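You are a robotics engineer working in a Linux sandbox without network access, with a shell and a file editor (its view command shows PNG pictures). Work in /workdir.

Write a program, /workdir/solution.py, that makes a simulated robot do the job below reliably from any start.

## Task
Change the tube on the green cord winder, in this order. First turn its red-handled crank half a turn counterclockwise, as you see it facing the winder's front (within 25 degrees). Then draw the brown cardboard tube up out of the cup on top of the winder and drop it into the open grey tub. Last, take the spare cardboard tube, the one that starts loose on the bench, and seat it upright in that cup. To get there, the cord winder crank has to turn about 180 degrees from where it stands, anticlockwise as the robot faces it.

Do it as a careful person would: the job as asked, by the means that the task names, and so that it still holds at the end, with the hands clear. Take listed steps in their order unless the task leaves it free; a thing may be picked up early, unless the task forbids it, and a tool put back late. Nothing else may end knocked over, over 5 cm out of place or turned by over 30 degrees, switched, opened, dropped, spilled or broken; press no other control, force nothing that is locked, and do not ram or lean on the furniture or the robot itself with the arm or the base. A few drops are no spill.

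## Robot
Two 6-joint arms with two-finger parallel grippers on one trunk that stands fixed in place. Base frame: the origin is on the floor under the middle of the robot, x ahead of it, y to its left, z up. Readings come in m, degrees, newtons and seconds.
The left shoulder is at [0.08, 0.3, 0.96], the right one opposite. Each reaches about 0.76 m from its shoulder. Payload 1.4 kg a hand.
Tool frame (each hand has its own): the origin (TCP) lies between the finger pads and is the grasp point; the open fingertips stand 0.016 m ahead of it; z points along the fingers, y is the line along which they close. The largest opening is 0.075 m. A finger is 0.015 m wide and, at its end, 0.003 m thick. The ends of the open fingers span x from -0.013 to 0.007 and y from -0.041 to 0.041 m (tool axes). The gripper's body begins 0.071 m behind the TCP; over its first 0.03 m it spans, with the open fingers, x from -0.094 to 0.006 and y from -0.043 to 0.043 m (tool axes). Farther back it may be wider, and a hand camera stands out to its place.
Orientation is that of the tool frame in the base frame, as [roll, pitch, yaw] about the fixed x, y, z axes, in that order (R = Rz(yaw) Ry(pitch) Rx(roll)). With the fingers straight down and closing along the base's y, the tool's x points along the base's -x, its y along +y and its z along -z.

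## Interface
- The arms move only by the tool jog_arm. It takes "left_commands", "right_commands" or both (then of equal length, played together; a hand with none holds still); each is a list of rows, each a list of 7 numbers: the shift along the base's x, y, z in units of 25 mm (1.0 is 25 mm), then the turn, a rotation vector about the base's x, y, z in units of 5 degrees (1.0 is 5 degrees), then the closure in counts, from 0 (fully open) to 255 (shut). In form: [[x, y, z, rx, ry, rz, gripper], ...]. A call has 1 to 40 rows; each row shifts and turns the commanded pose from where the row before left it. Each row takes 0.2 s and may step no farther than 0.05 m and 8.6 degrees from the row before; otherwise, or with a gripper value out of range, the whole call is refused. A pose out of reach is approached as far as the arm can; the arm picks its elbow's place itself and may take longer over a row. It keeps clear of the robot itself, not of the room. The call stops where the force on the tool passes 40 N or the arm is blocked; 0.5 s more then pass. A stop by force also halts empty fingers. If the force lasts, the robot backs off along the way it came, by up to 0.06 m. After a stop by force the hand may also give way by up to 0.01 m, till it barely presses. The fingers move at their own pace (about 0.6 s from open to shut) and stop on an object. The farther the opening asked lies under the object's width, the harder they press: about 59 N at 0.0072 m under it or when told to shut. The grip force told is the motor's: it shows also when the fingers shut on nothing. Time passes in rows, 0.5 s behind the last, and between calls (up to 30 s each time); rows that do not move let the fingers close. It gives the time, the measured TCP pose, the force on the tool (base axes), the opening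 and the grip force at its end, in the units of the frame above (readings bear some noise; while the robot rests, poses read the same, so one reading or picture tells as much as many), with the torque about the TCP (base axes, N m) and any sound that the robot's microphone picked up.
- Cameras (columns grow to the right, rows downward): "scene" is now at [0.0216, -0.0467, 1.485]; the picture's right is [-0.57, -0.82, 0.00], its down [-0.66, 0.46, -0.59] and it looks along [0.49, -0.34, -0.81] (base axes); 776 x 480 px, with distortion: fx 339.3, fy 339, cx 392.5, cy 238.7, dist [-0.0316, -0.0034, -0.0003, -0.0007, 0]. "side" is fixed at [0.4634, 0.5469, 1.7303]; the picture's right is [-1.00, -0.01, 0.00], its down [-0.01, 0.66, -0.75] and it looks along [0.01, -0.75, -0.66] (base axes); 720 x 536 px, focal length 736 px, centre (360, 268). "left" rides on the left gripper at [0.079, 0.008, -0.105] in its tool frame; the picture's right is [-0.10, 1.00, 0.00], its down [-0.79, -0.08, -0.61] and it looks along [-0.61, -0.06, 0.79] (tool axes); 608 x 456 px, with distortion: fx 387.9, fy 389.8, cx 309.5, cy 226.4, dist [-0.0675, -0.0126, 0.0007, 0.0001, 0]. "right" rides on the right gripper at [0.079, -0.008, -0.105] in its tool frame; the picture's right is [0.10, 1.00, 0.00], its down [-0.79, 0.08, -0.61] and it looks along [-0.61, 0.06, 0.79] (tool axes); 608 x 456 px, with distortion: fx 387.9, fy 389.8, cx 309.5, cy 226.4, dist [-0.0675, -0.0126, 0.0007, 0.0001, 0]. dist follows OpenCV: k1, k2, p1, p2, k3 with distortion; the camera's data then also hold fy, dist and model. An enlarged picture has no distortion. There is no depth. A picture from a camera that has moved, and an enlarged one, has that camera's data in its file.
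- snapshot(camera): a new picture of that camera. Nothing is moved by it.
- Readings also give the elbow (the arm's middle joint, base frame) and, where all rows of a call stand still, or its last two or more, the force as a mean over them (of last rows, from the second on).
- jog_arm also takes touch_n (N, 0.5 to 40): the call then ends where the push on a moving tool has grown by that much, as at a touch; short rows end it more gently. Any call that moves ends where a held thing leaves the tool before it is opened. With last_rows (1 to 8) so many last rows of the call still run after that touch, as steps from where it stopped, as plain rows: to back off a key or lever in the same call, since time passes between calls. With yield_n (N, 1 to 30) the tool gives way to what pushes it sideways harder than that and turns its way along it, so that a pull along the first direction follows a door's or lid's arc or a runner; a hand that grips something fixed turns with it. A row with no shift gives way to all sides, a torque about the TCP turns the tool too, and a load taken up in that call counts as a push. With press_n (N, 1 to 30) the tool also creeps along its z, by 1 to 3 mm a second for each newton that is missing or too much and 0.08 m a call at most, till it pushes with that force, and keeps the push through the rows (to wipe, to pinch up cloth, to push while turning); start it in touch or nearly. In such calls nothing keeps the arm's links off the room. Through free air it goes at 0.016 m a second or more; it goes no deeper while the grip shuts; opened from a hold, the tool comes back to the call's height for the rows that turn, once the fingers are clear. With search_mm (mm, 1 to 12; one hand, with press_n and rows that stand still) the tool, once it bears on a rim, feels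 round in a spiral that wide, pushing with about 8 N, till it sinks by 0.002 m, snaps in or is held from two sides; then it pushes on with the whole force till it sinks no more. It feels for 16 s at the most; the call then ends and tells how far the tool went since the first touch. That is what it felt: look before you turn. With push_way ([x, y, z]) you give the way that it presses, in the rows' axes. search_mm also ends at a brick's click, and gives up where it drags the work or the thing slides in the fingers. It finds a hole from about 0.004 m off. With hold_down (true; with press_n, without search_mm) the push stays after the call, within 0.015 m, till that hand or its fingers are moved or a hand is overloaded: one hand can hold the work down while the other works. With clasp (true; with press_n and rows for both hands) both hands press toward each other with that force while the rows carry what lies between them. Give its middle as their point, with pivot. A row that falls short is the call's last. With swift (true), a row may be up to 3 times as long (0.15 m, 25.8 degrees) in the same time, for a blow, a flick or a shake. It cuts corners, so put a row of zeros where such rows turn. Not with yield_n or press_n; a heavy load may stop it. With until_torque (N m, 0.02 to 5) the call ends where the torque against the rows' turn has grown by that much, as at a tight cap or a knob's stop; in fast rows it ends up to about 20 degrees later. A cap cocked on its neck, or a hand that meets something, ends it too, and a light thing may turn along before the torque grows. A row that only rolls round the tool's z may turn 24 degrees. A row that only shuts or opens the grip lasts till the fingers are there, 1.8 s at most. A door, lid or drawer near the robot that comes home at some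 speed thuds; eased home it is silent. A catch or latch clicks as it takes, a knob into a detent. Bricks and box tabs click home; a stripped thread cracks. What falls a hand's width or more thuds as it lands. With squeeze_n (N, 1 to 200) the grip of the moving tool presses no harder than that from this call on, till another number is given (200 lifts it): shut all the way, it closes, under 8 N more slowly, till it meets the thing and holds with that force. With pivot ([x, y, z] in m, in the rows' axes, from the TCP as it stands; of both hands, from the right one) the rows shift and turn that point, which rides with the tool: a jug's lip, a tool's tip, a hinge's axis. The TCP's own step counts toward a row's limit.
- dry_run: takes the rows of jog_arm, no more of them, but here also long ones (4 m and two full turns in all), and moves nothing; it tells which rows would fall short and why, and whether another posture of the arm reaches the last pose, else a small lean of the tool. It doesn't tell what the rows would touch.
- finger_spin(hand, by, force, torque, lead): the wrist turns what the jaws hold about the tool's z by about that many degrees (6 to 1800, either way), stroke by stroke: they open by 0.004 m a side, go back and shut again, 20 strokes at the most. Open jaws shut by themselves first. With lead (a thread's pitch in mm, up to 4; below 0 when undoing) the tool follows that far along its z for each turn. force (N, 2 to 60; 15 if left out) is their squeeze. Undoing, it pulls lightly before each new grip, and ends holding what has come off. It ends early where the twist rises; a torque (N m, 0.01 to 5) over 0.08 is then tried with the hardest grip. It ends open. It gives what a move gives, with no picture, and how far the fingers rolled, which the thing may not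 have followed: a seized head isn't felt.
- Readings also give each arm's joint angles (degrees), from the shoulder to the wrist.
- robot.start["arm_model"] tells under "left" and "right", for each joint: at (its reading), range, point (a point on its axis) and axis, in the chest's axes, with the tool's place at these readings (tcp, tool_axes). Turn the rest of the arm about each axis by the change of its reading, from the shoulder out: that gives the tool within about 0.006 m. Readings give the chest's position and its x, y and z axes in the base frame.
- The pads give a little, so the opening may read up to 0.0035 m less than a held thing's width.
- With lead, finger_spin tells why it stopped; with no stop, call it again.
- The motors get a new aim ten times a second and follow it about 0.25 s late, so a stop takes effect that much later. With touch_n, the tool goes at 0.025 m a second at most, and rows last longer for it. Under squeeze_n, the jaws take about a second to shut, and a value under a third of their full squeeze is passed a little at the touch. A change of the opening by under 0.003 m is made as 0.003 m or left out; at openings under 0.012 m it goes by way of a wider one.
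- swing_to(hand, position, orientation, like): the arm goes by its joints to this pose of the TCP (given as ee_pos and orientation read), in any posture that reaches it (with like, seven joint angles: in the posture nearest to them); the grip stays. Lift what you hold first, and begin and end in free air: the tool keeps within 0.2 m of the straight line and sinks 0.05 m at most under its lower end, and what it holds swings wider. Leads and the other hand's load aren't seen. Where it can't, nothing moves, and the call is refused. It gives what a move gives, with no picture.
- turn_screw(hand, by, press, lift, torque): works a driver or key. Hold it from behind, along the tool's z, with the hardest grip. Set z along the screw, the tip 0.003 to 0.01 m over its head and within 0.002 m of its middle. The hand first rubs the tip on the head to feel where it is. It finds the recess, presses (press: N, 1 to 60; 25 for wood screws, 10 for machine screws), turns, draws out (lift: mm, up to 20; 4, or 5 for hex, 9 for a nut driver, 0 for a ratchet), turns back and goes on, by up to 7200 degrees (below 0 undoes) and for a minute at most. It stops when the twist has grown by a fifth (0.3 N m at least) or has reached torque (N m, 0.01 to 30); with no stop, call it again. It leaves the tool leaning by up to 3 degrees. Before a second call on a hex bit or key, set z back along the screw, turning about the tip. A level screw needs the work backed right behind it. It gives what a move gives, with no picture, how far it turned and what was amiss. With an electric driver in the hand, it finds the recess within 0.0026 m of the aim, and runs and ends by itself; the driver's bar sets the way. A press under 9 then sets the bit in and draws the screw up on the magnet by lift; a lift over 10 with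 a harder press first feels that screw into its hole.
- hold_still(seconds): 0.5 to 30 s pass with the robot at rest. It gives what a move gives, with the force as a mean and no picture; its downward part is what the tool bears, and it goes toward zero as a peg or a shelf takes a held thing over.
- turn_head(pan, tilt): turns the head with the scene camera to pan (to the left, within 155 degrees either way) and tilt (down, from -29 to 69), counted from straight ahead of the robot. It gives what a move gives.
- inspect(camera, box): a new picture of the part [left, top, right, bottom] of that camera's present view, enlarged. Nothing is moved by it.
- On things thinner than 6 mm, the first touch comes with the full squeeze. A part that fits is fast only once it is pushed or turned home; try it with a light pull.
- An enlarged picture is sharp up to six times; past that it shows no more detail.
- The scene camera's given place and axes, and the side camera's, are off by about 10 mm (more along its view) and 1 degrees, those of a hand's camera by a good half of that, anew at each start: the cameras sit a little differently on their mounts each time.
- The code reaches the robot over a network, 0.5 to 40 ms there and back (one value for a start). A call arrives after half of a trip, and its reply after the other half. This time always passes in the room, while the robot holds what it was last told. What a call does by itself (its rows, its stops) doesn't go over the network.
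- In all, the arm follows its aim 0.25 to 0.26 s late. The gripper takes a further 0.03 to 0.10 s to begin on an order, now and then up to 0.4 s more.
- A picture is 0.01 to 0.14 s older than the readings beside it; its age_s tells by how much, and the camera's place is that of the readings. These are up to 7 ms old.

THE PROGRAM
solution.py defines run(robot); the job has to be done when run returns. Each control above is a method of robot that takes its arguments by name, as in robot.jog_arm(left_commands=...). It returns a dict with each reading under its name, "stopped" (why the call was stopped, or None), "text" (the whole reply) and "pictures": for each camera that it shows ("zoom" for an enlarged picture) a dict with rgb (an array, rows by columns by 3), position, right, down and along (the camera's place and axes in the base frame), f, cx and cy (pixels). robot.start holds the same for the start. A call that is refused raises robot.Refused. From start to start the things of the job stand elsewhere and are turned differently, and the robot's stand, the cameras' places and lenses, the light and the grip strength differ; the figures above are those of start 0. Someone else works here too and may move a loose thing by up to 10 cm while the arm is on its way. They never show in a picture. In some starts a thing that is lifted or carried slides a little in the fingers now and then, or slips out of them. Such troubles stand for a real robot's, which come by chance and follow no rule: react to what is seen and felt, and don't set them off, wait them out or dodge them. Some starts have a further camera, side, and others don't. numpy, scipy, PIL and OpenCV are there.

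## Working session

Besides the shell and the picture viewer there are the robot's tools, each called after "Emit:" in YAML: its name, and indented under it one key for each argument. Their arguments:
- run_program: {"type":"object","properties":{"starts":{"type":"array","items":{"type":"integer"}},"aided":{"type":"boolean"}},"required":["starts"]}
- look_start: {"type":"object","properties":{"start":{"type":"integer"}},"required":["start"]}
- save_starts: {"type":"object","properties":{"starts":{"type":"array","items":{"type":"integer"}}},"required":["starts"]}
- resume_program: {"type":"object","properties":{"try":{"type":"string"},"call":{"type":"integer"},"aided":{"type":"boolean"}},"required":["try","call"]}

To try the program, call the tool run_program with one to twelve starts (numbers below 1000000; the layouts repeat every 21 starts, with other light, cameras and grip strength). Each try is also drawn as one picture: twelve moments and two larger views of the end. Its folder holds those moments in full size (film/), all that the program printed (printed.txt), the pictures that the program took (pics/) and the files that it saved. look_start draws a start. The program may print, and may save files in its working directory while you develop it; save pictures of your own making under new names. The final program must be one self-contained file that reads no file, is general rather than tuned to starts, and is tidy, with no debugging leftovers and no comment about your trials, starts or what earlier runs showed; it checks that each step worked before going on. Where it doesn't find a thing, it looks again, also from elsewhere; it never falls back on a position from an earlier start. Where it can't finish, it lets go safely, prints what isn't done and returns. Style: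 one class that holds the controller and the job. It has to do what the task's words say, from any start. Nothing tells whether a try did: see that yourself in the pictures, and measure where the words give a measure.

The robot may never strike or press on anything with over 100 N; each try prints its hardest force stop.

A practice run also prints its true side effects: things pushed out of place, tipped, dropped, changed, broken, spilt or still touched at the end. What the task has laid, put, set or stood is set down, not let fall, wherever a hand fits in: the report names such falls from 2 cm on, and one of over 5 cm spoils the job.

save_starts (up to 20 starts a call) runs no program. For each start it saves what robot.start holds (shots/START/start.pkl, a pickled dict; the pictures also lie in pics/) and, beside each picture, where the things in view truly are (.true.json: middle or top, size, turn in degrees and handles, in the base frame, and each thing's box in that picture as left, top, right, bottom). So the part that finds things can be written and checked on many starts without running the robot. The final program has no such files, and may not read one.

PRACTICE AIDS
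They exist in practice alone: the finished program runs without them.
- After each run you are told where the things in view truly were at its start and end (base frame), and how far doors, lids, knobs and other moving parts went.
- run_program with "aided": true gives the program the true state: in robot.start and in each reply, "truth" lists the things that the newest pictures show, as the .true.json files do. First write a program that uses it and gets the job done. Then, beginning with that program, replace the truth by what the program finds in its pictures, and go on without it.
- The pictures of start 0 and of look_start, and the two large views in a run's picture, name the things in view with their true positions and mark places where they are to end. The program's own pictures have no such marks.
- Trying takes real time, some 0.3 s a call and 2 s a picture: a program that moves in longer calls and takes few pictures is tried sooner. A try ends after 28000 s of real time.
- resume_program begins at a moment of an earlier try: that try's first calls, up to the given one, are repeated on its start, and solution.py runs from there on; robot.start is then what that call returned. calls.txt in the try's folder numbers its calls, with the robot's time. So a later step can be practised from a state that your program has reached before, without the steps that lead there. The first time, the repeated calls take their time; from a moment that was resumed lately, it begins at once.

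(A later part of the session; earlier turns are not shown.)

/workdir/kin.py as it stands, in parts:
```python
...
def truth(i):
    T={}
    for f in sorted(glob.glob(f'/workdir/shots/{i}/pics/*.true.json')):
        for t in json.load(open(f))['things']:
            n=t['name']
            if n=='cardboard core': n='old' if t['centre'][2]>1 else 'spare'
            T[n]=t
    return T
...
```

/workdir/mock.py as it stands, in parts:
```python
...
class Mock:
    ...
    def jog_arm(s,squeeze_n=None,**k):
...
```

```bash
cd /workdir && cat src/d_vision.py
```

```text
# ------------------------------------------------------------------------------------------ vision

OUTLINE_POINTS = 150


def make_view(picture, close=False):
    """An undistorted picture with its pinhole camera and the colour measures used to find things.

    From afar, cardboard is told by how it differs from the bench's wood.  Close up it is what is
    brown, or black in the shade of the fingers.
    """
    lens = np.array([[picture["f"], 0, picture["cx"]],
                     [0, picture.get("fy", picture["f"]), picture["cy"]], [0, 0, 1]])
    rgb = np.asarray(picture["rgb"], np.float32)
    if "dist" in picture:
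        rgb = cv2.undistort(rgb, lens, np.asarray(picture["dist"], float))
    axes = Rotation.from_matrix(np.column_stack([picture[key] for key in ("right", "down", "along")]))
    red, green, blue = cv2.split(np.log(cv2.GaussianBlur(rgb, (0, 0), 0.9) + 10))
    warm, yellow = red - green, green - blue
    woody = (warm > 0.04) & (yellow > warm + 0.05) & (yellow < 0.6) & (red > 4)
    wood_warm, wood_yellow, wood_red = (np.median(plane[woody]) if woody.any() else 0.0
                                        for plane in (warm, yellow, red))
    if close:
        card = np.clip(warm + np.clip(3.7 - green, 0, 0.5) * (warm > -0.05), 0, 0.45) * (warm < yellow + 0.35)
    else:
        card = np.clip(warm - wood_warm + 0.12 * (red - wood_red), -0.06, 0.3)
        card[(yellow > 0.75) | (warm > yellow + 0.05)] = -0.06
    grey = np.clip(wood_warm + wood_yellow - warm - yellow, 0, 0.5)
    grey[warm < -0.2] = 0
    return {"origin": np.array(picture["position"], float), "axes": axes.as_matrix(), "lens": lens,
            "rgb": rgb, "hidden": np.zeros(warm.shape, np.uint8), "card": card, "grey": grey,
            "red": np.clip(warm - yellow, 0, 0.5),
            "green": np.clip(-warm - 0.1, 0, 0.4) * np.clip(1.2 + 10 * yellow, 0, 1)}


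def project(view, points):
    seen = (np.atleast_2d(points) - view["origin"]) @ view["axes"] @ view["lens"].T
    return seen[:, :2] / np.maximum(seen[:, 2:], 0.005)


def sight_line(view, pixel):
    return unit(view["axes"] @ np.linalg.solve(view["lens"], [pixel[0], pixel[1], 1.0]))


def at_height(view, pixel, z):
    """The point at a given height that a pixel shows."""
    line = sight_line(view, pixel)
    return view["origin"] + line * (z - view["origin"][2]) / line[2]


def pixels_per_metre(view, point):
    return view["lens"][0, 0] / max((point - view["origin"]) @ view["axes"][:, 2], 0.2)


def silhouette(view, *solids):
    """Mask of the pixels that convex solids cover."""
    mask = np.zeros(view["hidden"].shape, np.uint8)
    for solid in solids:
        hull = cv2.convexHull(np.clip(project(view, solid), -5000, 5000).astype(np.float32))
        cv2.fillConvexPoly(mask, np.round(hull * 8).astype(np.int32), 1, shift=3)
    return mask


def grown(mask, pixels):
    size = 2 * int(round(pixels)) + 1
    return cv2.dilate(mask, cv2.getStructuringElement(cv2.MORPH_ELLIPSE, (size, size)))


def match_shape(view, wanted, solids, centre, allowed, front=()):
    """Slide what shows of solids behind others over a picture to where it holds the most of a measure.

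    Gives the contrast with its surroundings there, and the allowed pixel that the centre went to.
    """
    anchor = project(view, centre)[0]
    outlines = [np.clip(project(view, solid) - anchor, -250, 250) / 2 for solid in (*solids, *front)]
    half = int(np.abs(np.vstack(outlines[:len(solids)])).max() * 1.4) + 3
    shape = np.zeros((2 * half + 1,) * 2, np.uint8)
    for index, outline in enumerate(outlines):
        hull = cv2.convexHull(np.round((outline + half) * 8).astype(np.int32))
        cv2.fillConvexPoly(shape, hull, int(index < len(solids)), shift=3)
    ring = grown(shape, max(1.5, 0.15 * np.sqrt(shape.sum()))) - shape
    seen = 1 - view["hidden"]
    planes = np.dstack([wanted * seen, seen]).astype(np.float32)[::2, ::2]
    inner, outer = (cv2.filter2D(planes, -1, kernel / np.float32(kernel.sum() + 1e-3), borderType=cv2.BORDER_CONSTANT)
                    for kernel in (shape, ring))
    score = inner[..., 0] / np.maximum(inner[..., 1], 0.5) - outer[..., 0] / np.maximum(outer[..., 1], 0.3)
    _, best, _, pixel = cv2.minMaxLoc(score * allowed[::2, ::2])
    return best, 2.0 * np.array(pixel)


def trace_edges(view, solid, colour, reach, hidden):
    """Follow a convex solid's outline and find, across it, where its colour measure falls off.

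    Gives the outline's points, their normals and edges in the picture, and how many were in view.
    """
    pixels = project(view, solid)
    first = cv2.convexHull(pixels.astype(np.float32), returnPoints=False)[:, 0]
    second = np.roll(first, -1)
    sides = pixels[second] - pixels[first]
    lengths = norm(sides, axis=1) + 1e-9
    ends = np.cumsum(lengths)
    along = (np.arange(OUTLINE_POINTS) + 0.5) / OUTLINE_POINTS * ends[-1]
    side = np.searchsorted(ends, along)
    share = ((ends[side] - along) / lengths[side])[:, None]
    points = share * solid[first[side]] + (1 - share) * solid[second[side]]
    spots = project(view, points)
    normals = sides[side][:, ::-1] * [1, -1] / lengths[side, None]
    normals *= np.sign(np.sum(normals * (spots - spots.mean(axis=0))))

    offsets = np.arange(-reach - 4, reach + 5)
    grid = (spots[:, None] + offsets[:, None] * normals[:, None]).astype(np.float32)
    covered = cv2.remap(hidden, grid, None, cv2.INTER_NEAREST, borderValue=1)
    in_view = covered[:, reach + 1:reach + 8].max(axis=1) == 0
    measure = cv2.remap(view[colour], grid, None, cv2.INTER_LINEAR, borderMode=cv2.BORDER_REPLICATE)
    rgb = cv2.remap(view["rgb"], grid, None, cv2.INTER_LINEAR, borderMode=cv2.BORDER_REPLICATE)
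    fall = (measure[:, 1:-7] + measure[:, 2:-6] + measure[:, 3:-5]
            - measure[:, 5:-3] - measure[:, 6:-2] - measure[:, 7:-1]) / 3
    fall[covered[:, 4:-4] > 0] = 0
    nearness = np.exp(-0.5 * (offsets[4:-4] / reach) ** 2)
    best = np.argmax(np.sqrt(np.maximum(fall, 0)) * nearness, axis=1)
    rows = np.arange(len(best))
    found = in_view & (fall[rows, best] > 0.03)

    # The edge lies where the colours of its two sides are mixed half and half.
    window = rgb[rows[:, None], best[:, None] + np.arange(9)]
    contrast = window[:, :2].mean(axis=1) - window[:, -2:].mean(axis=1)
    slope = np.maximum(np.einsum("nkc,nc->nk", window[:, :-1] - window[:, 1:], contrast), 0) ** 2 + 1e-9
    shift = offsets[best + 4] + slope @ np.arange(-3.5, 4) / slope.sum(axis=1)
    return points[found], normals[found], (spots + shift[:, None] * normals)[found], in_view.sum()


def fit_pose(view, parts, pivot, spread, start=(0, 0, 0), reaches=(14, 9, 6, 4, 3, 3)):
    """Shift and turn solids about a pivot until their outlines lie on a picture's edges.

    A part is its vertices, its colour measure and the solids in front of it.  The spread tells how
    far each of the three shifts and three turns may be off.  Gives the shift, the rotation vector
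    and the share of the visible outline that found its edge.
    """
    spread = np.array(spread, float) + 1e-6
    numbers = np.r_[start, 0.0, 0.0, 0.0]

    def moved(points, by):
        return placed(points - pivot, pivot + by[:3], turn(by[3:]))

    for reach in reaches:
        traces = [trace_edges(view, moved(solid, numbers), colour, reach,
                              view["hidden"] | silhouette(view, *(moved(other, numbers) for other in front)))
                  for solid, colour, front in parts]
        points, normals, edges = (np.vstack([trace[k] for trace in traces]) for k in range(3))
        points = (points - pivot - numbers[:3]) @ turn(numbers[3:]) + pivot
        misses = [np.sum((project(view, moved(points, numbers + step)) - edges) * normals, axis=1)
                  for step in [np.zeros(6), *np.diag(spread * 0.01)]]
        miss, slopes = misses[0], (np.column_stack(misses[1:]) - misses[0][:, None]) / 0.01
        known, change = numbers / spread, np.zeros(6)
        for scale in (reach, reach / 2, reach / 4, reach / 4):
            trust = 0.3 / (1 + ((miss + slopes @ change) / scale) ** 2) ** 2
            change = -np.linalg.solve(slopes.T * trust @ slopes + np.eye(6), slopes.T * trust @ miss + known)
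        numbers += change * spread
    visible = max(sum(trace[3] for trace in traces), OUTLINE_POINTS / 4)
    return numbers[:3], numbers[3:], np.sum(np.abs(miss + slopes @ change) < 1.5) / visible


def guess_winder(view):
    """The winder's pose, roughly, from its green patch in a wide picture; None if there is none."""
    wanted, anywhere = np.clip(view["green"] / 0.25, 0, 1), np.ones_like(view["hidden"])
    middle = np.array([0.04, 0, 0.06])

    def match(line, distance, heading):
        centre, axes = view["origin"] + distance * line, turn(UP * heading)
        solids = [placed(solid - middle, centre, axes) for solid in (PLATE, BODY)]
        score, pixel = match_shape(view, wanted, solids, centre, anywhere)
        line = sight_line(view, pixel)
        return score, line, (view["origin"] + distance * line - axes @ middle, axes)

    line = match(view["axes"][:, 2], 0.85, 0)[1]
    score, _, pose = max((match(line, distance, heading) for distance in np.geomspace(0.6, 1.2, 13)
                          for heading in (-24, 0, 24)), key=first_of)
    return pose if score > 0.3 else None


def register(view):
    """Move a view's camera to where the winder's outline says it is; False if that doesn't fit."""
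    pivot = np.array([0, 0, 0.08])

    def adjust(parts, spread, reaches):
        shift, spin, quality = fit_pose(view, parts, pivot, spread, reaches=reaches)
        view["origin"] = pivot + (view["origin"] - pivot - shift) @ turn(spin)
        view["axes"] = turn(spin).T @ view["axes"]
        return quality

    _, pixel = match_shape(view, view["green"], [PLATE, BODY], pivot, silhouette(view, block(pivot - 0.1, pivot + 0.1)))
    view["axes"] = swing(sight_line(view, pixel), unit(pivot - view["origin"])) @ view["axes"]
    adjust(winder_parts(0)[1:], [0.03, 0.03, 0.03, 3, 3, 8], (25, 18, 12, 8, 5))
    crank = find_crank(view)
    return crank is not None and adjust(winder_parts(crank), [0.02, 0.02, 0.02, 3, 3, 3], (8, 5, 3, 3)) > 0.6


def find_crank(view):
    """The crank's angle; None if its handle doesn't show."""
    angle = max(range(0, 360, 8), key=lambda a: np.sum(view["red"] * silhouette(view, winder_parts(a)[0][0])))
    _, spin, quality = fit_pose(view, winder_parts(angle)[:1], HUB, [0, 0, 0, 10, 0, 0], reaches=(8, 5, 3, 3))
    return angle - spin[0] if quality > 0.4 else None


def find_bench_front(view):
    """The map's x at which the bench top drops into the shade of its front face."""
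    grid = block([-0.06, -0.2, 0], [-0.3, 0.3, 0], (121, 40, 1))
    pixels = project(view, grid).astype(np.float32).reshape(121, 40, 2)
    light = np.log(np.median(cv2.remap(view["rgb"].mean(axis=2), pixels, None, cv2.INTER_LINEAR), axis=1) + 5)
    return grid[40 * (np.argmax(light[:-4] - light[4:] > 0.24) + 2), 0]


def find_on_bench(view, colour, wanted, shapes, region):
    """Search a region for the best of some solids, each resting on the bench at its own origin.

    Gives how well it fits, the solid's index, its position and its further turn.
    """
    def match(shape, position):
        centre = shape.mean(axis=0)
        score, pixel = match_shape(view, wanted, [shape + position], centre + position,
                                   silhouette(view, region + centre))
        return score, at_height(view, pixel, centre[2] + position[2]) - centre

    seed = max((match(shape, region.mean(axis=0)) for shape in shapes[::3]), key=first_of)[1]
    score, position, index = max(((*match(shape, seed), index) for index, shape in enumerate(shapes)), key=first_of)
    if score < 0.45:
        return 0.0, index, position, np.eye(3)
    shift, spin, quality = fit_pose(view, [(shapes[index] + position, colour, [])], position,
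                                    [0.015, 0.015, 0, 0, 0, 15], reaches=(8, 5, 3, 3))
    return quality, index, position + shift, turn(spin)


def find_tub(view, region):
    """The tub's pose; None if it doesn't show."""
    turns = [turn(UP * heading) for heading in range(0, 180, 20)]
    quality, index, position, axes = find_on_bench(view, "grey", np.clip((view["grey"] - 0.12) / 0.15, 0, 1),
                                                   [placed(TUB, 0, axes) for axes in turns], region)
    return (position, axes @ turns[index]) if quality > 0.6 else None


def card_patches(view):
    """How surely each pixel shows cardboard rather than the wood of the bench."""
    return np.clip((view["card"] - 0.03) / 0.06, 0, 1) * (1 - view["hidden"])


def tub_mouth(view, tub):
    return grown(silhouette(view, placed(TUB[TUB[:, 2] > 0], *tub)), 2)


def shows_tube_in_tub(view, tub):
    whole_tube = silhouette(view, TUBE + tub[0]).sum()
    return np.sum(card_patches(view) * tub_mouth(view, tub)) > 0.2 * whole_tube


def end_contrast(view, tube):
    """How much a tube's visible end differs in brightness from its side.

    From above, this is what tells a standing tube from one that lies along the line of sight.
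    """
    axis = tube[1] * np.sign(tube[1] @ (view["origin"] - tube[0]))
    end, collar = (silhouette(view, placed(rod(0.012, length), tube[0] + axis * (TUBE_LENGTH - length) / 2,
                                           swing(UP, axis))) for length in (0.002, 0.022))
    light = view["rgb"].mean(axis=2) + 5
    face, side = (cv2.mean(light, mask)[0] for mask in (end, np.uint8(collar > grown(end, 2))))
    return abs(np.log(face / side)) if face and side else 0.0


def find_loose_tube(view, wanted, region):
    """The likeliest tube that stands or lies in a region of the bench; None if there is none."""
    guesses = []
    for ways in ([(UP * TUBE_LENGTH / 2, UP)], [(UP * TUBE_RADIUS, level(angle)) for angle in range(0, 180, 20)]):
        quality, index, position, axes = find_on_bench(view, "card", wanted, list(map(tube_solid, ways)), region)
        if quality > 0.6:
            tube = position + ways[index][0], axes @ ways[index][1]
            guesses.append((quality + 2 * end_contrast(view, tube), tube))
    if not guesses:
        return None
    centre, axis = max(guesses, key=first_of)[1]
    on_plate = np.all(centre[:2] > PLATE.min(axis=0)[:2]) and np.all(centre[:2] < PLATE.max(axis=0)[:2])
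    return at_height(view, project(view, centre)[0], centre[2] + on_plate * PLATE[:, 2].max()), axis


def find_tubes(view, region, tub):
    """Up to two tubes that are in the cup or in a region of the bench, outside the tub."""
    tubes = [tube for tube in [find_tube_in_cup(view)] if tube]
    wanted = card_patches(view) * (1 - tub_mouth(view, tub))
    while len(tubes) < 2:
        tube = find_loose_tube(view, wanted * (1 - grown(silhouette(view, *map(tube_solid, tubes)), 4)), region)
        if tube is None:
            break
        tubes.append(tube)
    return tubes


def find_tube_in_cup(view):
    """The tube that is in or on the cup; None if it is empty."""
    centre = SEATED[0]
    upper_part = rod(TUBE_RADIUS, 0.05) + centre + UP * 0.01
    score, pixel = match_shape(view, card_patches(view), [upper_part], centre,
                               silhouette(view, block(centre - 0.02, centre + 0.02)))
    if score < 0.4:
        return None
    shift, spin, quality = fit_pose(view, [tube_part(SEATED)], centre, [0.003, 0.003, 0.001, 2, 2, 0],
                                    at_height(view, pixel, centre[2]) - centre, (8, 5, 3, 3))
    return (centre + shift, turn(spin) @ UP) if quality > 0.4 else None


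def find_near(view, parts, pivot, window, turning):
    """Find parts up to a window's width from where they are expected; gives what fit_pose does."""
    solid, colour, front = parts[0]
    centre = solid.mean(axis=0)
    _, pixel = match_shape(view, view[colour], [solid], centre,
                           silhouette(view, block(centre - window, centre + window)), front)
    matched = view["origin"] + sight_line(view, pixel) * norm(centre - view["origin"]) - centre
    fits = [fit_pose(view, parts, pivot, [window / 2] * 3 + [turning] * 3, start) for start in (matched, np.zeros(3))]
    return max(fits, key=lambda fit: fit[2])


def is_bare(view, patch):
    """Whether a patch of the bench shows nothing but wood or cardboard."""
    inside = silhouette(view, patch) > 0
    return inside.any() and np.mean((view["card"][inside] < -0.055) | (view["grey"][inside] > 0.2)) < 0.08


def find_fingertip(light, pixel):
    """The end of the dark finger that points up to near a pixel."""
    left, top = np.round(pixel).astype(int) - 60
    window = light[top:top + 140, left:left + 120]
    darkest, usual = np.percentile(window, [3, 60])
    dark = cv2.morphologyEx(np.uint8(window < darkest + 0.4 * (usual - darkest)), cv2.MORPH_OPEN, np.ones((3, 3)))
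    _, labels = cv2.connectedComponents(dark)
    rows, columns = np.nonzero(labels == 1 + np.argmax(np.bincount(labels.ravel(), minlength=2)[1:]))
    if not len(rows):
        return pixel
    return np.array([left + columns[rows < rows.min() + 3].mean(), top + rows.min() - 0.5])
```

```bash
cd /workdir && cat src/z_dev.py mock.py rep.py build.sh sub.py; ls runs | tail -15
```

```text
# ===== development logging (not in the final program)
import pickle as _pk, sys as _sys, time as _time
np.set_printoptions(suppress=True, linewidth=200)
_LOG = []; _OUT = open('dev.txt', 'w'); _N = [0]; _J = [None]
def _p(*a): print('%5.1f' % _J[0].reading['time'], *a, file=_OUT, flush=True)
_print = print
_fit = fit_pose
def fit_pose(view, parts, pivot, spread, *a, **k):
    sh, sp, q = _fit(view, parts, pivot, spread, *a, **k)
    f = _sys._getframe(1); who = f.f_code.co_name + '<' + f.f_back.f_code.co_name
    view.setdefault('fits', []).append((who, q, [project(view, placed(s - pivot, pivot + sh, turn(sp))) for s, _, _ in parts]))
    if who.startswith('find_near'): return sh, sp, q
    if not who.startswith(('find_crank', 'find_on', 'find_tube_in', 'adjust')) or q < 0.75:
        _p('  fit', view.get('n'), who, 'q%.2f' % q, (sh * 1e3).round(1), sp.round(1))
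    return sh, sp, q
_fn = find_near
def find_near(view, parts, pivot, *a):
    old = list(view.get('fits', [])); sh, sp, q = _fn(view, parts, pivot, *a); who = 'find_near<' + _sys._getframe(1).f_code.co_name
    view['fits'] = old + [(who, q, [project(view, placed(s - pivot, pivot + sh, turn(sp))) for s, _, _ in parts])]
    _p('  fit', view.get('n'), who, 'q%.2f' % q, (sh * 1e3).round(1), sp.round(1)); return sh, sp, q
_VIEWS = []
_mv = make_view
def make_view(picture, close=False):
    _flush(); v = _mv(picture, close); _N[0] += 1; v['n'] = _N[0]; _VIEWS.append((v, picture)); return v
def _flush():
    while _VIEWS:
        v, pic = _VIEWS.pop()
        im = np.clip(v['rgb'], 0, 255).astype(np.uint8)[..., ::-1].copy()
        cs, _ = cv2.findContours(v['hidden'], cv2.RETR_LIST, cv2.CHAIN_APPROX_SIMPLE); cv2.drawContours(im, cs, -1, (255, 128, 0), 1)
        for who, q, outs in v.get('fits', []):
            for o in outs:
                cv2.polylines(im, [np.round(cv2.convexHull(np.clip(o, -3000, 3000).astype(np.float32)) * 16).astype(np.int32)], True, (0, 255, 0) if q > .6 else (0, 0, 255), 1, cv2.LINE_AA, 4)
        if im.shape[1] == 608: im = im[::-1, ::-1].copy()
        cv2.putText(im, '%d %s' % (v['n'], v['fits'][-1][0] if 'fits' in v else ''), (5, 22), 0, .7, (0, 255, 255), 2)
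        cv2.imwrite('v%03d.jpg' % v['n'], im, [cv2.IMWRITE_JPEG_QUALITY, 88])
        _LOG.append(dict(n=v['n'], origin=v['origin'], axes=v['axes'], lens=v['lens']))
def _ps(pose):
    z = pose[1][:, 2]
    return '%s h%.0f d%.0f r%.0f' % ((pose[0] * 1e3).round().astype(int), bearing(forward(pose[1])), -np.degrees(np.arcsin(np.clip(z[2], -1, 1))), np.degrees(np.arcsin(pose[1][2, 1])))
def _ts(t): return None if t is None else '%s%s' % ((t[0] * 1e3).round(1), t[1].round(2))
def _wrap(name, after):
    old = getattr(TubeChange, name)
    def new(self, *a, **k):
        _J[0] = self; t0 = _time.process_time()
        try: r = old(self, *a, **k)
        except Exception as e:
            if not hasattr(e, 'told'): e.told = 1; _p('RAISE in', name, repr(e), self.reading['stopped'], self.reading['text'].split('\n')[-2:])
            raise
        msg = after(self, r, *a)
        if msg: _p(name, msg, 'cpu%.1f' % (_time.process_time() - t0) if _time.process_time() - t0 > 1.5 else '')
        return r
    setattr(TubeChange, name, new)
def _jog(s, r, steps):
    if _sys._getframe(3).f_code.co_name == 'creep' and not VERBOSE: return
    return 'n%d %s err %s F%s gap %.1f %s' % (len(steps), _ps(s.pose()), ((s.read_pose(s.hand)[0] - steps[-1][0]) * 1e3).round().astype(int), np.round(s.reading[s.hand + '_contact_force']).astype(int), s.gap() * 1e3, [l for l in s.reading['text'].split('\n') if not l.startswith(('left_', 'right_', 'chest', 'head', 'time')) and 'allow a turn' not in l] or '')
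VERBOSE = False
_wrap('jog', _jog)
_wrap('creep', lambda s, r, goal, *a: '%s off %s cmd %s' % (_ps(s.pose()), ((s.pose()[0] - goal) * 1e3).round(1), ((s.command[s.hand][0] - s.read_pose(s.hand)[0]) * 1e3).round().astype(int)))
_wrap('survey', lambda s, r: 'crank %.1f tub %s %.0f' % (s.crank, (s.tub[0][:2] * 1e3).round(), bearing(s.tub[1][:, 0])) + ' ' + ' '.join('%s %s' % (k, _ts(t)) for k, t in s.tubes.items()))
_wrap('check_held', lambda s, r: '%s slide %.1f foot %s' % (_ts(s.held), r * 1e3, (foot_of(s.held_tube()) * 1e3).round(1)))
_wrap('sight_held', lambda s, r, v: 'foot %s' % (foot_of(s.held_tube()) * 1e3).round(1))
_wrap('calibrate_hand', lambda s, r: str((s.mount[s.hand] * 1e3).round(1)))
_wrap('find_winder', lambda s, r: str((s.origin * 1e3).round(1)) + ' %.1f' % bearing(s.facing[:, 0]))
_wrap('plan_route', lambda s, r, *a: 'NONE' if r is None else ' > '.join(str((p[0] * 1e3).round().astype(int)) for p in r))
_wrap('plan_spot', lambda s, r, *a: str(r))
for _n in ('pick', 'stroke', 'drop_into_tub', 'seat', 'set_down'): _wrap(_n, lambda s, r, *a: '== done %s %s' % (s.hand, r))
for _n in ('align', 'aim_head', 'stow_arms'): _wrap(_n, lambda s, r, *a: None)
def run(robot):
    job = TubeChange(robot); _J[0] = job
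    try: job.run()
    finally: _flush(); _pk.dump(_LOG, open('views.pkl', 'wb'))
import sys,time,glob,pickle
exec(''.join(open(f).read() for f in sorted(glob.glob('/workdir/src/[a-e]_*.py'))))
import kin
np.set_printoptions(suppress=True,linewidth=200)
class Mock:
    class Refused(Exception): pass
    def __init__(s,i):
        s.start={k:v for k,v in kin.load(0).items() if k!='pictures'}; s.r=dict(s.start); s.t=0; s.n=0
    def jog_arm(s,squeeze_n=None,**k):
        (h,rows),=k.items(); h=h.split('_')[0]; assert 1<=len(rows)<=40
        p=np.array(s.r[h+'_ee_pos']); R=Rotation.from_euler('xyz',s.r[h+'_orientation'],degrees=True).as_matrix(); s.r=dict(s.r); s.r['text']=''
        for r in rows:
            assert norm(r[:3])<=2 and norm(r[3:6])*5<=8.6
            q=p+np.array(r[:3])*.025; Q=turn(np.array(r[3:6])*5)@R
            if arm_posture(h,q,Q) is None and s.n>3: s.r['text']='out of reach'; print('   OUT OF REACH',q); break
            p,R=q,Q
        s.r[h+'_ee_pos']=p; s.r[h+'_orientation']=Rotation.from_matrix(R).as_euler('xyz',degrees=True)
        s.r[h+'_finger_gap']=max(.075*(1-r[6]/255),0) or (s.r[h+'_finger_gap'] if squeeze_n is None else .022 if squeeze_n>20 else .029)
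        s.t+=.5+.2*len(rows); s.n+=1; s.r['stopped']=None; return s.r
def ps(pose): return 'h%.0f d%.0f'%(bearing(forward(pose[1])),-np.degrees(np.arcsin(pose[1][2,2])))
class J(TubeChange):
    def setup(s,i,spare=None,tub=None):
        T=kin.truth(i); s.O=np.array(T['cord winder cup seat']['top'])*[1,1,0]+[0,0,.86]; s.log=[]
        s.tubes['spare']=spare or (np.array(T['spare']['centre'])-s.O,UP)
        t=T['tag tub']; s.T=((np.array(t['centre'])-s.O)*[1,1,0]+(0 if tub is None else tub),turn(UP*t.get('yaw',t.get('turn'))))
    def find_winder(s): s.origin=s.O; s.tub=s.T; s.crank=0; s.bench_front=-.143
    def survey(s):
        if s.held is None: s.park()
        if 'old' in s.tubes and s.held_name!='old' and within_tub(s.tub,s.tubes['old'][0]): del s.tubes['old']
    def align(s,*a): pass
    def check_held(s): return 0
    def sight_held(s,v): pass
    def head_view(s,*a): globals()['find_tub']=lambda *a:s.tub
    def calibrate_hand(s): s.mount[s.hand]=0
    def stroke(s,poses):
        super().stroke(poses); s.crank+=90; m=poses[len(poses)//2][1]; s.log.append('stroke r%.0f d%.0f'%(np.degrees(np.arctan2(-m[2,1],m[1,1])),np.degrees(np.arccos(m[0,2]))))
    def grip(s,q,w,what):
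        super().grip(q,w,what)
        if w>.025: s.log.append('%s:%s %s'%(s.hand[0],what.split()[1],ps(s.pose())))
    def release(s,o):
        if s.held is not None: t=s.held_tube(); s.log.append('->%s%s %s'%((foot_of(t)*1e3).round().astype(int),'' if stands(t) else 'L',ps(s.pose())))
        super().release(o)
is_bare=lambda *a:True
def go(i,**k):
    import io,contextlib
    m=Mock(i); j=J(m); j.setup(i,**k); t0=time.time(); out=io.StringIO()
    with contextlib.redirect_stdout(out): j.run()
    bad=[l for l in out.getvalue().split('\n') if l and not l.startswith('Done')]
    print(i,' | '.join(j.log),'t%.0f cpu%.0f'%(m.t,time.time()-t0),sorted(set(bad)) or '',flush=True)
if __name__=='__main__':
    for i in (map(int,sys.argv[1:]) if sys.argv[1:] else range(21)): go(i)
import sys,re,glob
for d in sys.argv[1:]:
  for run in sorted(glob.glob(f'/workdir/runs/{d}*')):
    L=open(run+'/dev.txt').read().split('\n'); out=[]; minq=1; slides=[]; prev=None; F=0
    for l in L:
        t=l[:5].strip()
        m=re.search(r'fit (\d+) (\S+) q(\d\.\d+) \[(.*?)\]',l)
        if m and float(m[3])<.7 and 'sight' not in m[2]: out.append(f'v{m[1]}:{m[2].split("<")[-1][:10]} q{m[3]}')
        if 'RAISE' in l: out.append(t+' '+re.search(r'RAISE in (.*?\))',l)[1].replace('RuntimeError',''))
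        m=re.search(r'slide (\S+)',l)
        if m and float(m[1])>4: out.append(f'{t} slide {m[1]}')
        m=re.search(r'(\w+) == done (\w)',l)
        if m and (m[1]=='set_down' or m[2]=='l'): out.append(f'{t} {m[1]}:{m[2]}')
        m=re.search(r'F\[(.*?)\]',l)
        if m: F=max(F,max(abs(int(x)) for x in m[1].split()))
        m=re.search(r"gap \S+ (\[.*\])",l)
        if m: out.append(t+' '+m[1][:70])
        if ' survey crank' in l:
            nums=lambda s:[float(x) for x in re.findall(r'-?\d+\.?\d*',s)]
            cur={k:nums(v)[:2] for k,v in re.findall(r'(tub|spare) (\[.*?\])',l)}
            for k in cur:
                if prev and max(abs(a-b) for a,b in zip(cur[k],prev[k]))>8 and max(map(abs,cur[k]))>9: out.append(f'{t} {k} {prev[k]}>{cur[k]}')
            prev=cur
    print(run.split('/')[-1],'F',F,'; '.join(out)[:900])
#!/bin/bash
cd /workdir
if [ "$1" = final ]; then cat src/[a-e]_*.py > solution.py; else cat src/[a-e]_*.py src/z_dev.py > solution.py; fi
python3 -m py_compile solution.py && wc -l solution.py
B,C,D,E,Z=('/workdir/src/%s.py'%x for x in('b_geom','c_model','d_vision','e_job','z_dev'))
def sub(f,a,b,n=1):
    s=open(f).read(); assert s.count(a)>=1,(f,a); assert n==0 or s.count(a)==n,(f,a,s.count(a)); open(f,'w').write(s.replace(a,b))
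def span(f,a,b,new):
    s=open(f).read(); i=s.index(a); j=s.index(b,i+1); open(f,'w').write(s[:i]+new+s[j:])
010_start122
010_start123
010_start124
010_start125
010_start132
011_start333333
011_start418277
011_start50131
011_start562001
011_start640450
011_start71215
011_start777001
011_start823119
011_start90308
011_start950007
```

```bash
cd /workdir && grep -n -B14 -A12 "RAISE" runs/011_start418277/dev.txt | cut -c1-220; echo ------; grep -n -B22 -A25 "RAISE" runs/011_start90308/dev.txt | cut -c1-220
```

```text
53- 84.0 creep [  4   0 252] h15 d26 r0 off [0.3 0.7 0.6] cmd [ 2  1 -2] 
54- 84.0   fit 16 find_near<check_held q1.00 [-0.1  1.3  0.2] [ 0.8 -1.5 -0.1]
55- 84.0 check_held [15.   0.7  5.5][-0.88 -0.02 -0.48] slide 2.0 foot [  3.    1.9 201.1] 
56- 84.0 pick == done right None cpu3.6
57- 84.0 drop_into_tub == done right False 
58- 84.0 plan_spot (array([-0.06,  0.25,  0.  ]), True) cpu3.2
59- 84.0 plan_route [-44 -13 292] > [-106  239  113] > [-57 249  73] 
60- 92.1 jog n19 [-59 248  79] h11 d28 r0 err [-1 -1  7] F[-8 -9 -2] gap 28.2  
61- 92.1   fit 17 find_near<check_held q0.95 [-0.   0.2 -0. ] [-0.1  0.   0.2]
62- 92.1 check_held [15.   0.9  5.6][-0.88 -0.02 -0.48] slide 0.1 foot [-61.2 249.5  28.6] 
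63- 92.9 jog n1 [-58 248  72] h11 d28 r0 err [-1 -1  9] F[-4 -2  1] gap 28.2  
64- 92.9   fit 18 find_near<check_held q0.91 [-0.2  0.  -0. ] [-0.1  0.1  0.3]
65- 92.9 check_held [15.1  0.9  5.4][-0.88 -0.02 -0.48] slide 0.3 foot [-61.  249.4  21.1] 
66- 96.7 creep [-55 251  54] h11 d26 r1 off [3.3 2.9 4.4] cmd [ -4  -4 -18] 
67: 98.0 RAISE in jog RuntimeError('the arm fell short') None ['chest axes: [[1.0, 0.0, 0.0], [0.0, 1.0, 0.0], [0.0, 0.0, 1.0]]', 'head pan, tilt: [0.1, 45.1]']
68- 98.9 jog n2 [-66 244  39] h12 d30 r-1 err [ -8  -5 -34] F[-6 -6 -3] gap 56.2  
69- 98.9 plan_route [-115  234   39] > [-335 -280  216] > [-335 -280  216] 
70-104.9 jog n27 [-337 -284  198] h1 d25 r-1 err [ -2  -4 -18] F[ 0  3 -4] gap 56.2  
71-104.9 survey crank 181.3 tub [ 59. 253.] 58 old [-55.1 257.1  35. ][ 0. -0.  1.] spare [-69.5 167.9  35. ][0. 0. 1.] 
72-110.8 jog n3 [-348  560  217] h1 d12 r0 err [1 0 1] F[ 2 -1  3] gap 75.0  
73-110.8 calibrate_hand [-5.5 -0.6 12.1] 
74-110.8 plan_route [-348  560  217] > [-110  276   65] > [-110  276   65] 
75-115.0 jog n18 [-113  276   70] h-19 d30 r0 err [-3  0  5] F[-7  3  0] gap 75.0  
76-115.0   fit 22 find_near<align q0.92 [-1.6 -6.9 -9.8] [-2.9  1.4 -0.2]
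77-116.8 jog n6 [-55 258  54] h-19 d29 r0 err [-2  2  4] F[-6  1  0] gap 75.0  
78-116.8   fit 23 find_near<align q0.77 [1.1 1.5 1.3] [ 0.   1.  -0.1]
79-117.7 creep [-53 255  50] h-19 d28 r1 off [ 0.2 -1.4 -0.1] cmd [ 2  0 -4] 
------
103-150.0 jog n3 [-108  163   50] h34 d29 r0 err [ 0 -1  5] F[-3  0  0] gap 28.6  
104-151.5 creep [-109  164   67] h34 d31 r0 off [-0.6 -0.  -4.7] cmd [ 1  1 10] 
105-151.5   fit 31 find_near<check_held q0.95 [ 1.2 -1.1  0.2] [ 0.8 -0.3  0.5]
106-151.5 check_held [13.8 -0.5  5.7][-0.87 -0.01 -0.5 ] slide 1.6 foot [-111.5  162.4   17.5] 
107-151.5 pick == done right None 
108-151.5 plan_route [-111  156  109] > [-50 -13 291] > [ -2   0 251] 
109-155.5 jog n16 [ -7  -1 252] h15 d27 r-0 err [-5 -1  2] F[-9 -2 -4] gap 28.6  
110-155.5   fit 32 find_near<check_held q1.00 [0.5 0.6 0.1] [-0.  -0.7  0.7]
111-155.5 check_held [13.4 -0.1  6.2][-0.86 -0.01 -0.51] slide 1.1 foot [ -5.1  -0.6 202.7] 
112-158.6 creep [ -1   0 237] h15 d26 r-0 off [ 0.6  0.6 -0.5] cmd [ 0 -1  0] 
113-158.6   fit 33 find_near<check_held q0.96 [-0.1  0.2 -0.1] [-0.  -0.   0.6]
114-158.6 check_held [13.5  0.1  6.2][-0.86 -0.   -0.51] slide 0.2 foot [  1.    0.9 187.4] 
115-158.6   fit 34 sight_held<new q1.00 [-4.9  3.3 -0.1] [-0.3 -0.1  0. ]
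116-158.6 sight_held foot [ -3.9   4.2 187.3] 
117-161.1 creep [ -2  -1 233] h15 d27 r-0 off [-0.6 -0.5  0.6] cmd [ 4  1 -2] 
118-161.1   fit 35 find_near<check_held q0.96 [1.3 0.4 0.6] [-0.5  1.8 -0.2]
119-161.1 check_held [12.4  0.2  7.2][-0.88 -0.   -0.48] slide 0.6 foot [ -0.5  -0.3 184.1] 
120-161.1   fit 36 sight_held<new q0.98 [ 0.3 -0.4  0. ] [0.1 0.  0. ]
121-161.1 sight_held foot [ -0.2  -0.8 184.1] 
122-163.5 creep [  1   0 226] h15 d22 r-0 off [ 3.1  0.7 19.3] cmd [ -7  -1 -24] 
123-163.5   fit 37 find_near<check_held q0.96 [-0.7 -0.5 -0.1] [-0.6  0.5 -0. ]
124-163.5 check_held [12.8 -0.1  6.5][-0.88  0.   -0.47] slide 1.4 foot [  5.9   0.6 176.4] 
125:163.5 RAISE in seat RuntimeError('the tube did not go into the cup') None ['chest axes: [[1.0, 0.0, 0.0001], [0.0, 1.0, 0.0], [-0.0001, 0.0, 1.0]]', 'head pan, tilt: [0.0, 45.0]']
126-165.2 jog n5 [ -3  -1 256] h15 d26 r-0 err [-1 -1  5] F[-4  0 -1] gap 28.6  
127-165.2 survey crank 180.4 tub [ 50. 317.] 156 spare [-110.5  162.9   35. ][0. 0. 1.] 
128-165.2 pick == done right None 
129-165.2 plan_route [  2  -4 256] > [  0   0 250] > [  0   0 250] 
130-167.3 jog n2 [ -1  -2 256] h15 d28 r-0 err [-1 -3  5] F[-11  -3  -7] gap 28.6  
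131-167.3   fit 39 find_near<check_held q1.00 [-0.3  0.  -0.1] [ 0.6 -2.3  1. ]
132-167.3 check_held [13.  -0.1  6.3][-0.86  0.   -0.51] slide 1.2 foot [  0.4  -2.5 206.1] 
133-171.3 creep [ -1   0 237] h15 d29 r-0 off [ 0.1  0.2 -0.7] cmd [-2  2  7] 
134-171.3   fit 40 find_near<check_held q0.96 [1.2 0.5 0.4] [-0.4  1.3 -0.2]
135-171.3 check_held [12.   0.1  7.3][-0.87  0.01 -0.48] slide 0.7 foot [ -0.6   0.3 187.7] 
136-171.3   fit 41 sight_held<new q1.00 [-4.8  0.9 -0.1] [ 0.  -0.2 -0. ]
137-171.3 sight_held foot [ -5.4   1.2 187.6] 
138-173.8 creep [  0   0 231] h15 d28 r-0 off [-0.1  0.2 -1.1] cmd [ 2  1 -4] 
139-173.8   fit 42 find_near<check_held q0.90 [-0.2 -0.1 -0.1] [-0.1  0.3 -0. ]
140-173.8 check_held [12.2  0.1  7.1][-0.88  0.   -0.48] slide 0.4 foot [  0.3   0.2 181.8] 
141-173.8   fit 43 sight_held<new q1.00 [ 0.5  2.  -0. ] [ 0.  -0.1 -0. ]
142-173.8 sight_held foot [  0.8   2.2 181.8] 
143-175.5 creep [  0   0 230] h15 d29 r0 off [ 0.5 -0.2 -2. ] cmd [ 1 -1  2] 
144-175.5   fit 44 find_near<check_held q0.86 [0.  0.2 0.1] [-0.1  0.3  0. ]
145-175.5 check_held [12.   0.2  7.1][-0.88  0.01 -0.48] slide 0.2 foot [  0.1  -0.1 181.1] 
146-175.5   fit 45 sight_held<new q1.00 [-0.6  0.7 -0. ] [-0.1 -0.1 -0. ]
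147-175.5 sight_held foot [ -0.5   0.6 181.1] 
148-180.9 creep [  0  -1 208] h15 d28 r0 off [ 0.2 -0.4  1.8] cmd [-2  1 -2] 
149-180.9   fit 46 find_near<check_held q0.95 [-0.1  0.1 -0.1] [-0.2  0.1 -0. ]
150-180.9 check_held [12.2  0.3  7.1][-0.88  0.01 -0.47] slide 0.2 foot [  0.5  -0.3 158.7] 
```

```bash
cd /workdir && ls runs/011_start418277 | head -80 | tr '\n' ' '; echo; sed -n 1,200p runs/011_start418277/calls.txt | cut -c1-200 | sed -n 40,75p; grep -h "reach" runs/*/dev.txt | cut -c1-300 | head -20
```

```text
calls.txt dev.txt film film.png pics printed.txt solution.py v001.jpg v002.jpg v003.jpg v004.jpg v005.jpg v006.jpg v007.jpg v008.jpg v009.jpg v010.jpg v011.jpg v012.jpg v013.jpg v014.jpg v015.jpg v016.jpg v017.jpg v018.jpg v019.jpg v020.jpg v021.jpg v022.jpg v023.jpg v024.jpg v025.jpg v026.jpg v027.jpg v028.jpg v029.jpg v030.jpg v031.jpg v032.jpg v033.jpg v034.jpg v035.jpg v036.jpg v037.jpg v038.jpg views.pkl 
40 73.8 s snapshot
41 75.6 s jog_arm
42 75.7 s snapshot
43 76.5 s jog_arm
44 81.1 s jog_arm
45 81.8 s jog_arm
46 82.6 s jog_arm
47 83.3 s jog_arm
48 84.0 s jog_arm
49 84.0 s snapshot
50 92.1 s jog_arm
51 92.1 s snapshot
52 92.9 s jog_arm
53 92.9 s snapshot
54 93.8 s jog_arm
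55 94.5 s jog_arm
56 95.2 s jog_arm
57 95.9 s jog_arm
58 96.7 s jog_arm
59 98.0 s jog_arm
60 98.9 s jog_arm
61 104.9 s jog_arm
62 104.9 s inspect
63 109.6 s snapshot
64 110.8 s jog_arm
65 110.8 s snapshot
66 115.0 s jog_arm
67 115.0 s snapshot
68 116.8 s jog_arm
69 116.8 s snapshot
70 117.7 s jog_arm
71 122.3 s jog_arm
72 123.1 s jog_arm
73 123.9 s jog_arm
74 123.9 s snapshot
75 126.2 s jog_arm
```

```bash
cd /workdir && cat > solution.py <<'EOF'
def show(tag, r):
    print(tag, r["stopped"], r["right_ee_pos"], r["right_contact_force"], r["right_finger_gap"], [l for l in r["text"].split("\n") if not l.startswith(("left_","right_","chest","head"))])
def run(robot):
    show("start", robot.start)
    c = round(255*(1-0.056/0.075))
    show("release", robot.jog_arm(right_commands=[[0,0,0,0,0,0,c]]*2))
    show("still", robot.jog_arm(right_commands=[[0,0,0,0,0,0,c]]*2))
    show("up20", robot.jog_arm(right_commands=[[0,0,.4,0,0,0,c]]*2))
    show("up20", robot.jog_arm(right_commands=[[0,0,.4,0,0,0,c]]*2))
    print(robot.dry_run(right_commands=[[0,0,0,0,0,0,c]])["text"])
EOF
```

```text
(no output)
```

Emit:
resume_program:
  try: "011_start418277"
  call: 58

```text
start 418277: the program ran to its end; ended at 101 s after 5 calls; force stops 0; side effects: none; picture: runs/012_start418277/film.png
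truly, at the start (base frame, m): cord winder crank middle [0.561, -0.15, 0.997], turned to -0.0 degrees (shut 0.0, open 360.0); cardboard core middle [0.64, -0.15, 1.051], turned 180.0 degrees; tag tub middle [0.697, 0.102, 0.89], turned -122.0 degrees; cardboard core middle [0.571, 0.017, 0.895], turned -42.0 degrees; cord winder cup seat top [0.64, -0.15, 1.015], turned -90.0 degrees; cord winder cup middle [0.64, -0.15, 1.021], turned to -0.0 degrees (shut 0.0, open 360.0); bare screen middle [0.75, 0.4, 0.871], turned -90.0 degrees; ticket printer clear key middle [0.749, -0.489, 0.928], slid to -0.0 (shut 0.0, open 0.002); ticket printer zero key middle [0.749, -0.51, 0.928], slid to -0.0 (shut 0.0, open 0.002); ticket printer seven key middle [0.763, -0.489, 0.941], slid to -0.0 (shut 0.0, open 0.002); ticket printer ok key middle [0.749, -0.531, 0.928], slid to -0.0 (shut 0.0, open 0.002); ticket printer eight key middle [0.763, -0.51, 0.941], slid to -0.0 (shut 0.0, open 0.002); ticket printer four key middle [0.777, -0.489, 0.954], slid to -0.0 (shut 0.0, open 0.002); cone of draw cord middle [0.79, -0.122, 0.933], turned 180.0 degrees; ticket printer nine key middle [0.763, -0.531, 0.941], slid to -0.0 (shut 0.0, open 0.002); ticket printer five key middle [0.777, -0.51, 0.954], slid to -0.0 (shut 0.0, open 0.002)
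truly, at the end (base frame, m): cord winder crank middle [0.561, -0.151, 0.933], turned to -181.2 degrees (shut 0.0, open 360.0); cardboard core middle [0.586, 0.105, 0.895], turned -5.0 degrees; tag tub middle [0.697, 0.102, 0.89], turned -122.0 degrees; cardboard core middle [0.571, 0.017, 0.895], turned -42.0 degrees; cord winder cup seat top [0.64, -0.15, 1.015], turned 86.0 degrees; cord winder cup middle [0.64, -0.15, 1.021], turned to -543.7 degrees (shut 0.0, open 360.0); cone of draw cord middle [0.79, -0.122, 0.933], turned 180.0 degrees; bare screen middle [0.75, 0.4, 0.871], turned -90.0 degrees
truly, parts that move: cord winder crank turns from 0 (shut) to 360 (open) degrees: -0 at the start, -181.3 to 0.1 on the way, -181.2 at the end; cord winder cup turns from 0 (shut) to 360 (open) degrees: -0 at the start, -543.8 to 0.2 on the way, -543.7 at the end; ticket printer clear key slides from 0 (shut) to 2 (open) mm: -0 at the start, -0 to -0 on the way, -0 at the end; ticket printer zero key slides from 0 (shut) to 2 (open) mm: -0 at the start, -0 to -0 on the way, -0 at the end; ticket printer seven key slides from 0 (shut) to 2 (open) mm: -0 at the start, -0 to -0 on the way, -0 at the end; ticket printer ok key slides from 0 (shut) to 2 (open) mm: -0 at the start, -0 to -0 on the way, -0 at the end; ticket printer eight key slides from 0 (shut) to 2 (open) mm: -0 at the start, -0 to -0 on the way, -0 at the end; ticket printer four key slides from 0 (shut) to 2 (open) mm: -0 at the start, -0 to -0 on the way, -0 at the end
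start None [0.5887, 0.1062, 0.9178] [8.5, 8.4, 3.4] 0.0282 ['time: 96.7', "right joints allow a turn about the tool's z of: [100.0, -130.0]"]
release None [0.5887, 0.107, 0.9181] [0.0, 0.2, -0.8] 0.0562 ['time: 98.0', "right hand out of reach, approached as far as the arm can: row 1 (row 1: the arm can't take that pose from this posture; short by 0.0 m and 3.0 degrees)", "right joints allow a turn about the tool's z of: [100.0, -130.0]"]
still None [0.5887, 0.107, 0.9181] [-0.8, -0.4, -0.1] 0.0562 ['time: 98.9', "right joints allow a turn about the tool's z of: [100.0, -130.0]"]
up20 None [0.5832, 0.1024, 0.9081] [-0.6, 0.5, -0.9] 0.0562 ['time: 99.8', "right joints allow a turn about the tool's z of: [100.0, -130.0]"]
up20 None [0.5828, 0.1004, 0.9239] [-1.7, 0.2, -2.9] 0.0562 ['time: 100.8', "right joints allow a turn about the tool's z of: [100.0, -130.0]"]
every row is in reach
```

```bash
cd /workdir && cat > solution.py <<'EOF'
def show(tag, r):
    print(tag, r["stopped"], r["right_ee_pos"], r["right_orientation"], r["right_contact_force"], [l[:260] for l in r["text"].split("\n") if not l.startswith(("left_","right_","chest","head","time")) and "allow a turn" not in l])
def run(robot):
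    c = round(255*(1-0.056/0.075))
    show("start", robot.start)
    # unload first, then release
    show("up12", robot.jog_arm(right_commands=[[0.16,0.16,.48,0,0,0,255]]))
    show("release", robot.jog_arm(right_commands=[[0,0,0,0,0,0,c]]*2))
    show("up20", robot.jog_arm(right_commands=[[0,0,.4,0,0,0,c]]*2))
    show("up100", robot.jog_arm(right_commands=[[-.3,0,1,0,0,0,c]]*6))
    show("out300", robot.jog_arm(right_commands=[[0.3,1,0.3,0,0,0,c]]*14))
    show("still", robot.jog_arm(right_commands=[[0,0,0,0,0,0,c]]*2))
    show("back100", robot.jog_arm(right_commands=[[-.3,-1,-.3,0,0,0,c]]*4))
EOF
```

```text
(no output)
```

Emit:
resume_program:
  try: "011_start418277"
  call: 58

```text
start 418277: the program ran to its end; ended at 104 s after 7 calls; force stops 0; side effects: none; picture: runs/013_start418277/film.png
truly, at the start (base frame, m): cord winder crank middle [0.561, -0.15, 0.997], turned to -0.0 degrees (shut 0.0, open 360.0); cardboard core middle [0.64, -0.15, 1.051], turned 180.0 degrees; tag tub middle [0.697, 0.102, 0.89], turned -122.0 degrees; cardboard core middle [0.571, 0.017, 0.895], turned -42.0 degrees; cord winder cup seat top [0.64, -0.15, 1.015], turned -90.0 degrees; cord winder cup middle [0.64, -0.15, 1.021], turned to -0.0 degrees (shut 0.0, open 360.0); bare screen middle [0.75, 0.4, 0.871], turned -90.0 degrees; ticket printer clear key middle [0.749, -0.489, 0.928], slid to -0.0 (shut 0.0, open 0.002); ticket printer zero key middle [0.749, -0.51, 0.928], slid to -0.0 (shut 0.0, open 0.002); ticket printer seven key middle [0.763, -0.489, 0.941], slid to -0.0 (shut 0.0, open 0.002); ticket printer ok key middle [0.749, -0.531, 0.928], slid to -0.0 (shut 0.0, open 0.002); ticket printer eight key middle [0.763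, -0.51, 0.941], slid to -0.0 (shut 0.0, open 0.002); ticket printer four key middle [0.777, -0.489, 0.954], slid to -0.0 (shut 0.0, open 0.002); cone of draw cord middle [0.79, -0.122, 0.933], turned 180.0 degrees; ticket printer nine key middle [0.763, -0.531, 0.941], slid to -0.0 (shut 0.0, open 0.002); ticket printer five key middle [0.777, -0.51, 0.954], slid to -0.0 (shut 0.0, open 0.002)
truly, at the end (base frame, m): cord winder crank middle [0.561, -0.151, 0.933], turned to -181.2 degrees (shut 0.0, open 360.0); cardboard core middle [0.582, 0.102, 0.895], turned -5.0 degrees; tag tub middle [0.697, 0.102, 0.89], turned -122.0 degrees; cardboard core middle [0.571, 0.017, 0.895], turned -42.0 degrees; cord winder cup seat top [0.64, -0.15, 1.015], turned 86.0 degrees; cord winder cup middle [0.64, -0.15, 1.021], turned to -543.7 degrees (shut 0.0, open 360.0); cone of draw cord middle [0.79, -0.122, 0.933], turned 180.0 degrees
truly, parts that move: cord winder crank turns from 0 (shut) to 360 (open) degrees: -0 at the start, -181.2 to -0 on the way, -181.2 at the end; cord winder cup turns from 0 (shut) to 360 (open) degrees: -0 at the start, -543.7 to -0 on the way, -543.7 at the end; ticket printer clear key slides from 0 (shut) to 2 (open) mm: -0 at the start, -0 to -0 on the way, -0 at the end; ticket printer zero key slides from 0 (shut) to 2 (open) mm: -0 at the start, -0 to -0 on the way, -0 at the end; ticket printer seven key slides from 0 (shut) to 2 (open) mm: -0 at the start, -0 to -0 on the way, -0 at the end; ticket printer ok key slides from 0 (shut) to 2 (open) mm: -0 at the start, -0 to -0 on the way, -0 at the end; ticket printer eight key slides from 0 (shut) to 2 (open) mm: -0 at the start, -0 to -0 on the way, -0 at the end; ticket printer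 four key slides from 0 (shut) to 2 (open) mm: -0 at the start, -0 to -0 on the way, -0 at the end
start None [0.5887, 0.1062, 0.9178] [174.2, 63.8, -174.5] [8.5, 8.4, 3.4] []
up12 None [0.5869, 0.1043, 0.9174] [177.1, 62.1, -171.9] [-11.5, -9.5, -1.1] []
release None [0.587, 0.1049, 0.9175] [177.2, 62.0, -171.5] [-7.1, -6.1, -0.5] []
up20 None [0.5871, 0.1063, 0.934] [177.4, 61.9, -171.2] [-5.3, -4.1, -2.1] []
up100 None [0.5486, 0.1015, 1.0746] [176.6, 62.3, -171.6] [1.0, 0.0, 1.3] ['right hand out of reach, approached as far as the arm can: row 6 (row 6: the arm is stretched; short by 0.018 m and 0.0 degrees)']
out300 None [0.5487, 0.1015, 1.0744] [176.7, 62.3, -171.6] [-1.6, -0.8, 0.0] ['right hand out of reach, approached as far as the arm can: row 1 (row 1: the arm is stretched; short by 0.027 m and 0.0 degrees)']
still None [0.5487, 0.1015, 1.0743] [176.7, 62.3, -171.5] [-1.1, -1.6, 0.2] []
back100 None [0.5156, 0.0069, 1.0294] [178.6, 60.8, -170.2] [5.4, 6.0, 2.3] []
```

```bash
cd /workdir && cat > chk.py <<'EOF'
import re,glob,numpy as np,kin,sys
for run in sorted(glob.glob('runs/0*_start*')):
    try: L=[l for l in open(run+'/dev.txt') if ' survey crank' in l]
    except: continue
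    if not L: continue
    k=int(run.split('start')[1]); T=kin.truth(k%21); O=np.array(T['cord winder cup seat']['top'])
    sp=(np.array(T['spare']['centre'])-O)[:2]*1e3; tb=(np.array(T['tag tub']['centre'])-O)[:2]*1e3
    nums=lambda s:np.array([float(x) for x in re.findall(r'-?\d+\.?\d*',s)][:2])
    cur={a:nums(v) for a,v in re.findall(r'(tub|spare) (\[.*?\])',L[0])}
    if 'spare' in cur: print(run[5:],'%.0f/%.0f'%(np.linalg.norm(cur['spare']-sp),np.linalg.norm(cur['tub']-tb)),end='; ')
EOF
python3 chk.py
```

```text
007_start105 1/2; 007_start106 352/2; 008_start107 2/1; 008_start109 2/2; 008_start114 1/3; 008_start116 1/2; 009_start108 1/3; 009_start110 2/1; 009_start111 25/2; 009_start112 2/4; 009_start113 1/1; 009_start115 1/2; 009_start117 1/1; 009_start118 1/2; 010_start119 1/3; 010_start120 3/1; 010_start121 2/1; 010_start122 2/3; 010_start123 1/1; 010_start124 2/2; 010_start125 1/1; 010_start132 1/2; 011_start333333 1/2; 011_start418277 1/2; 011_start50131 2/2; 011_start562001 1/1; 011_start640450 1/2; 011_start71215 1/2; 011_start777001 2/1; 011_start823119 2/2; 011_start90308 1/2; 011_start950007 3/4; 
```

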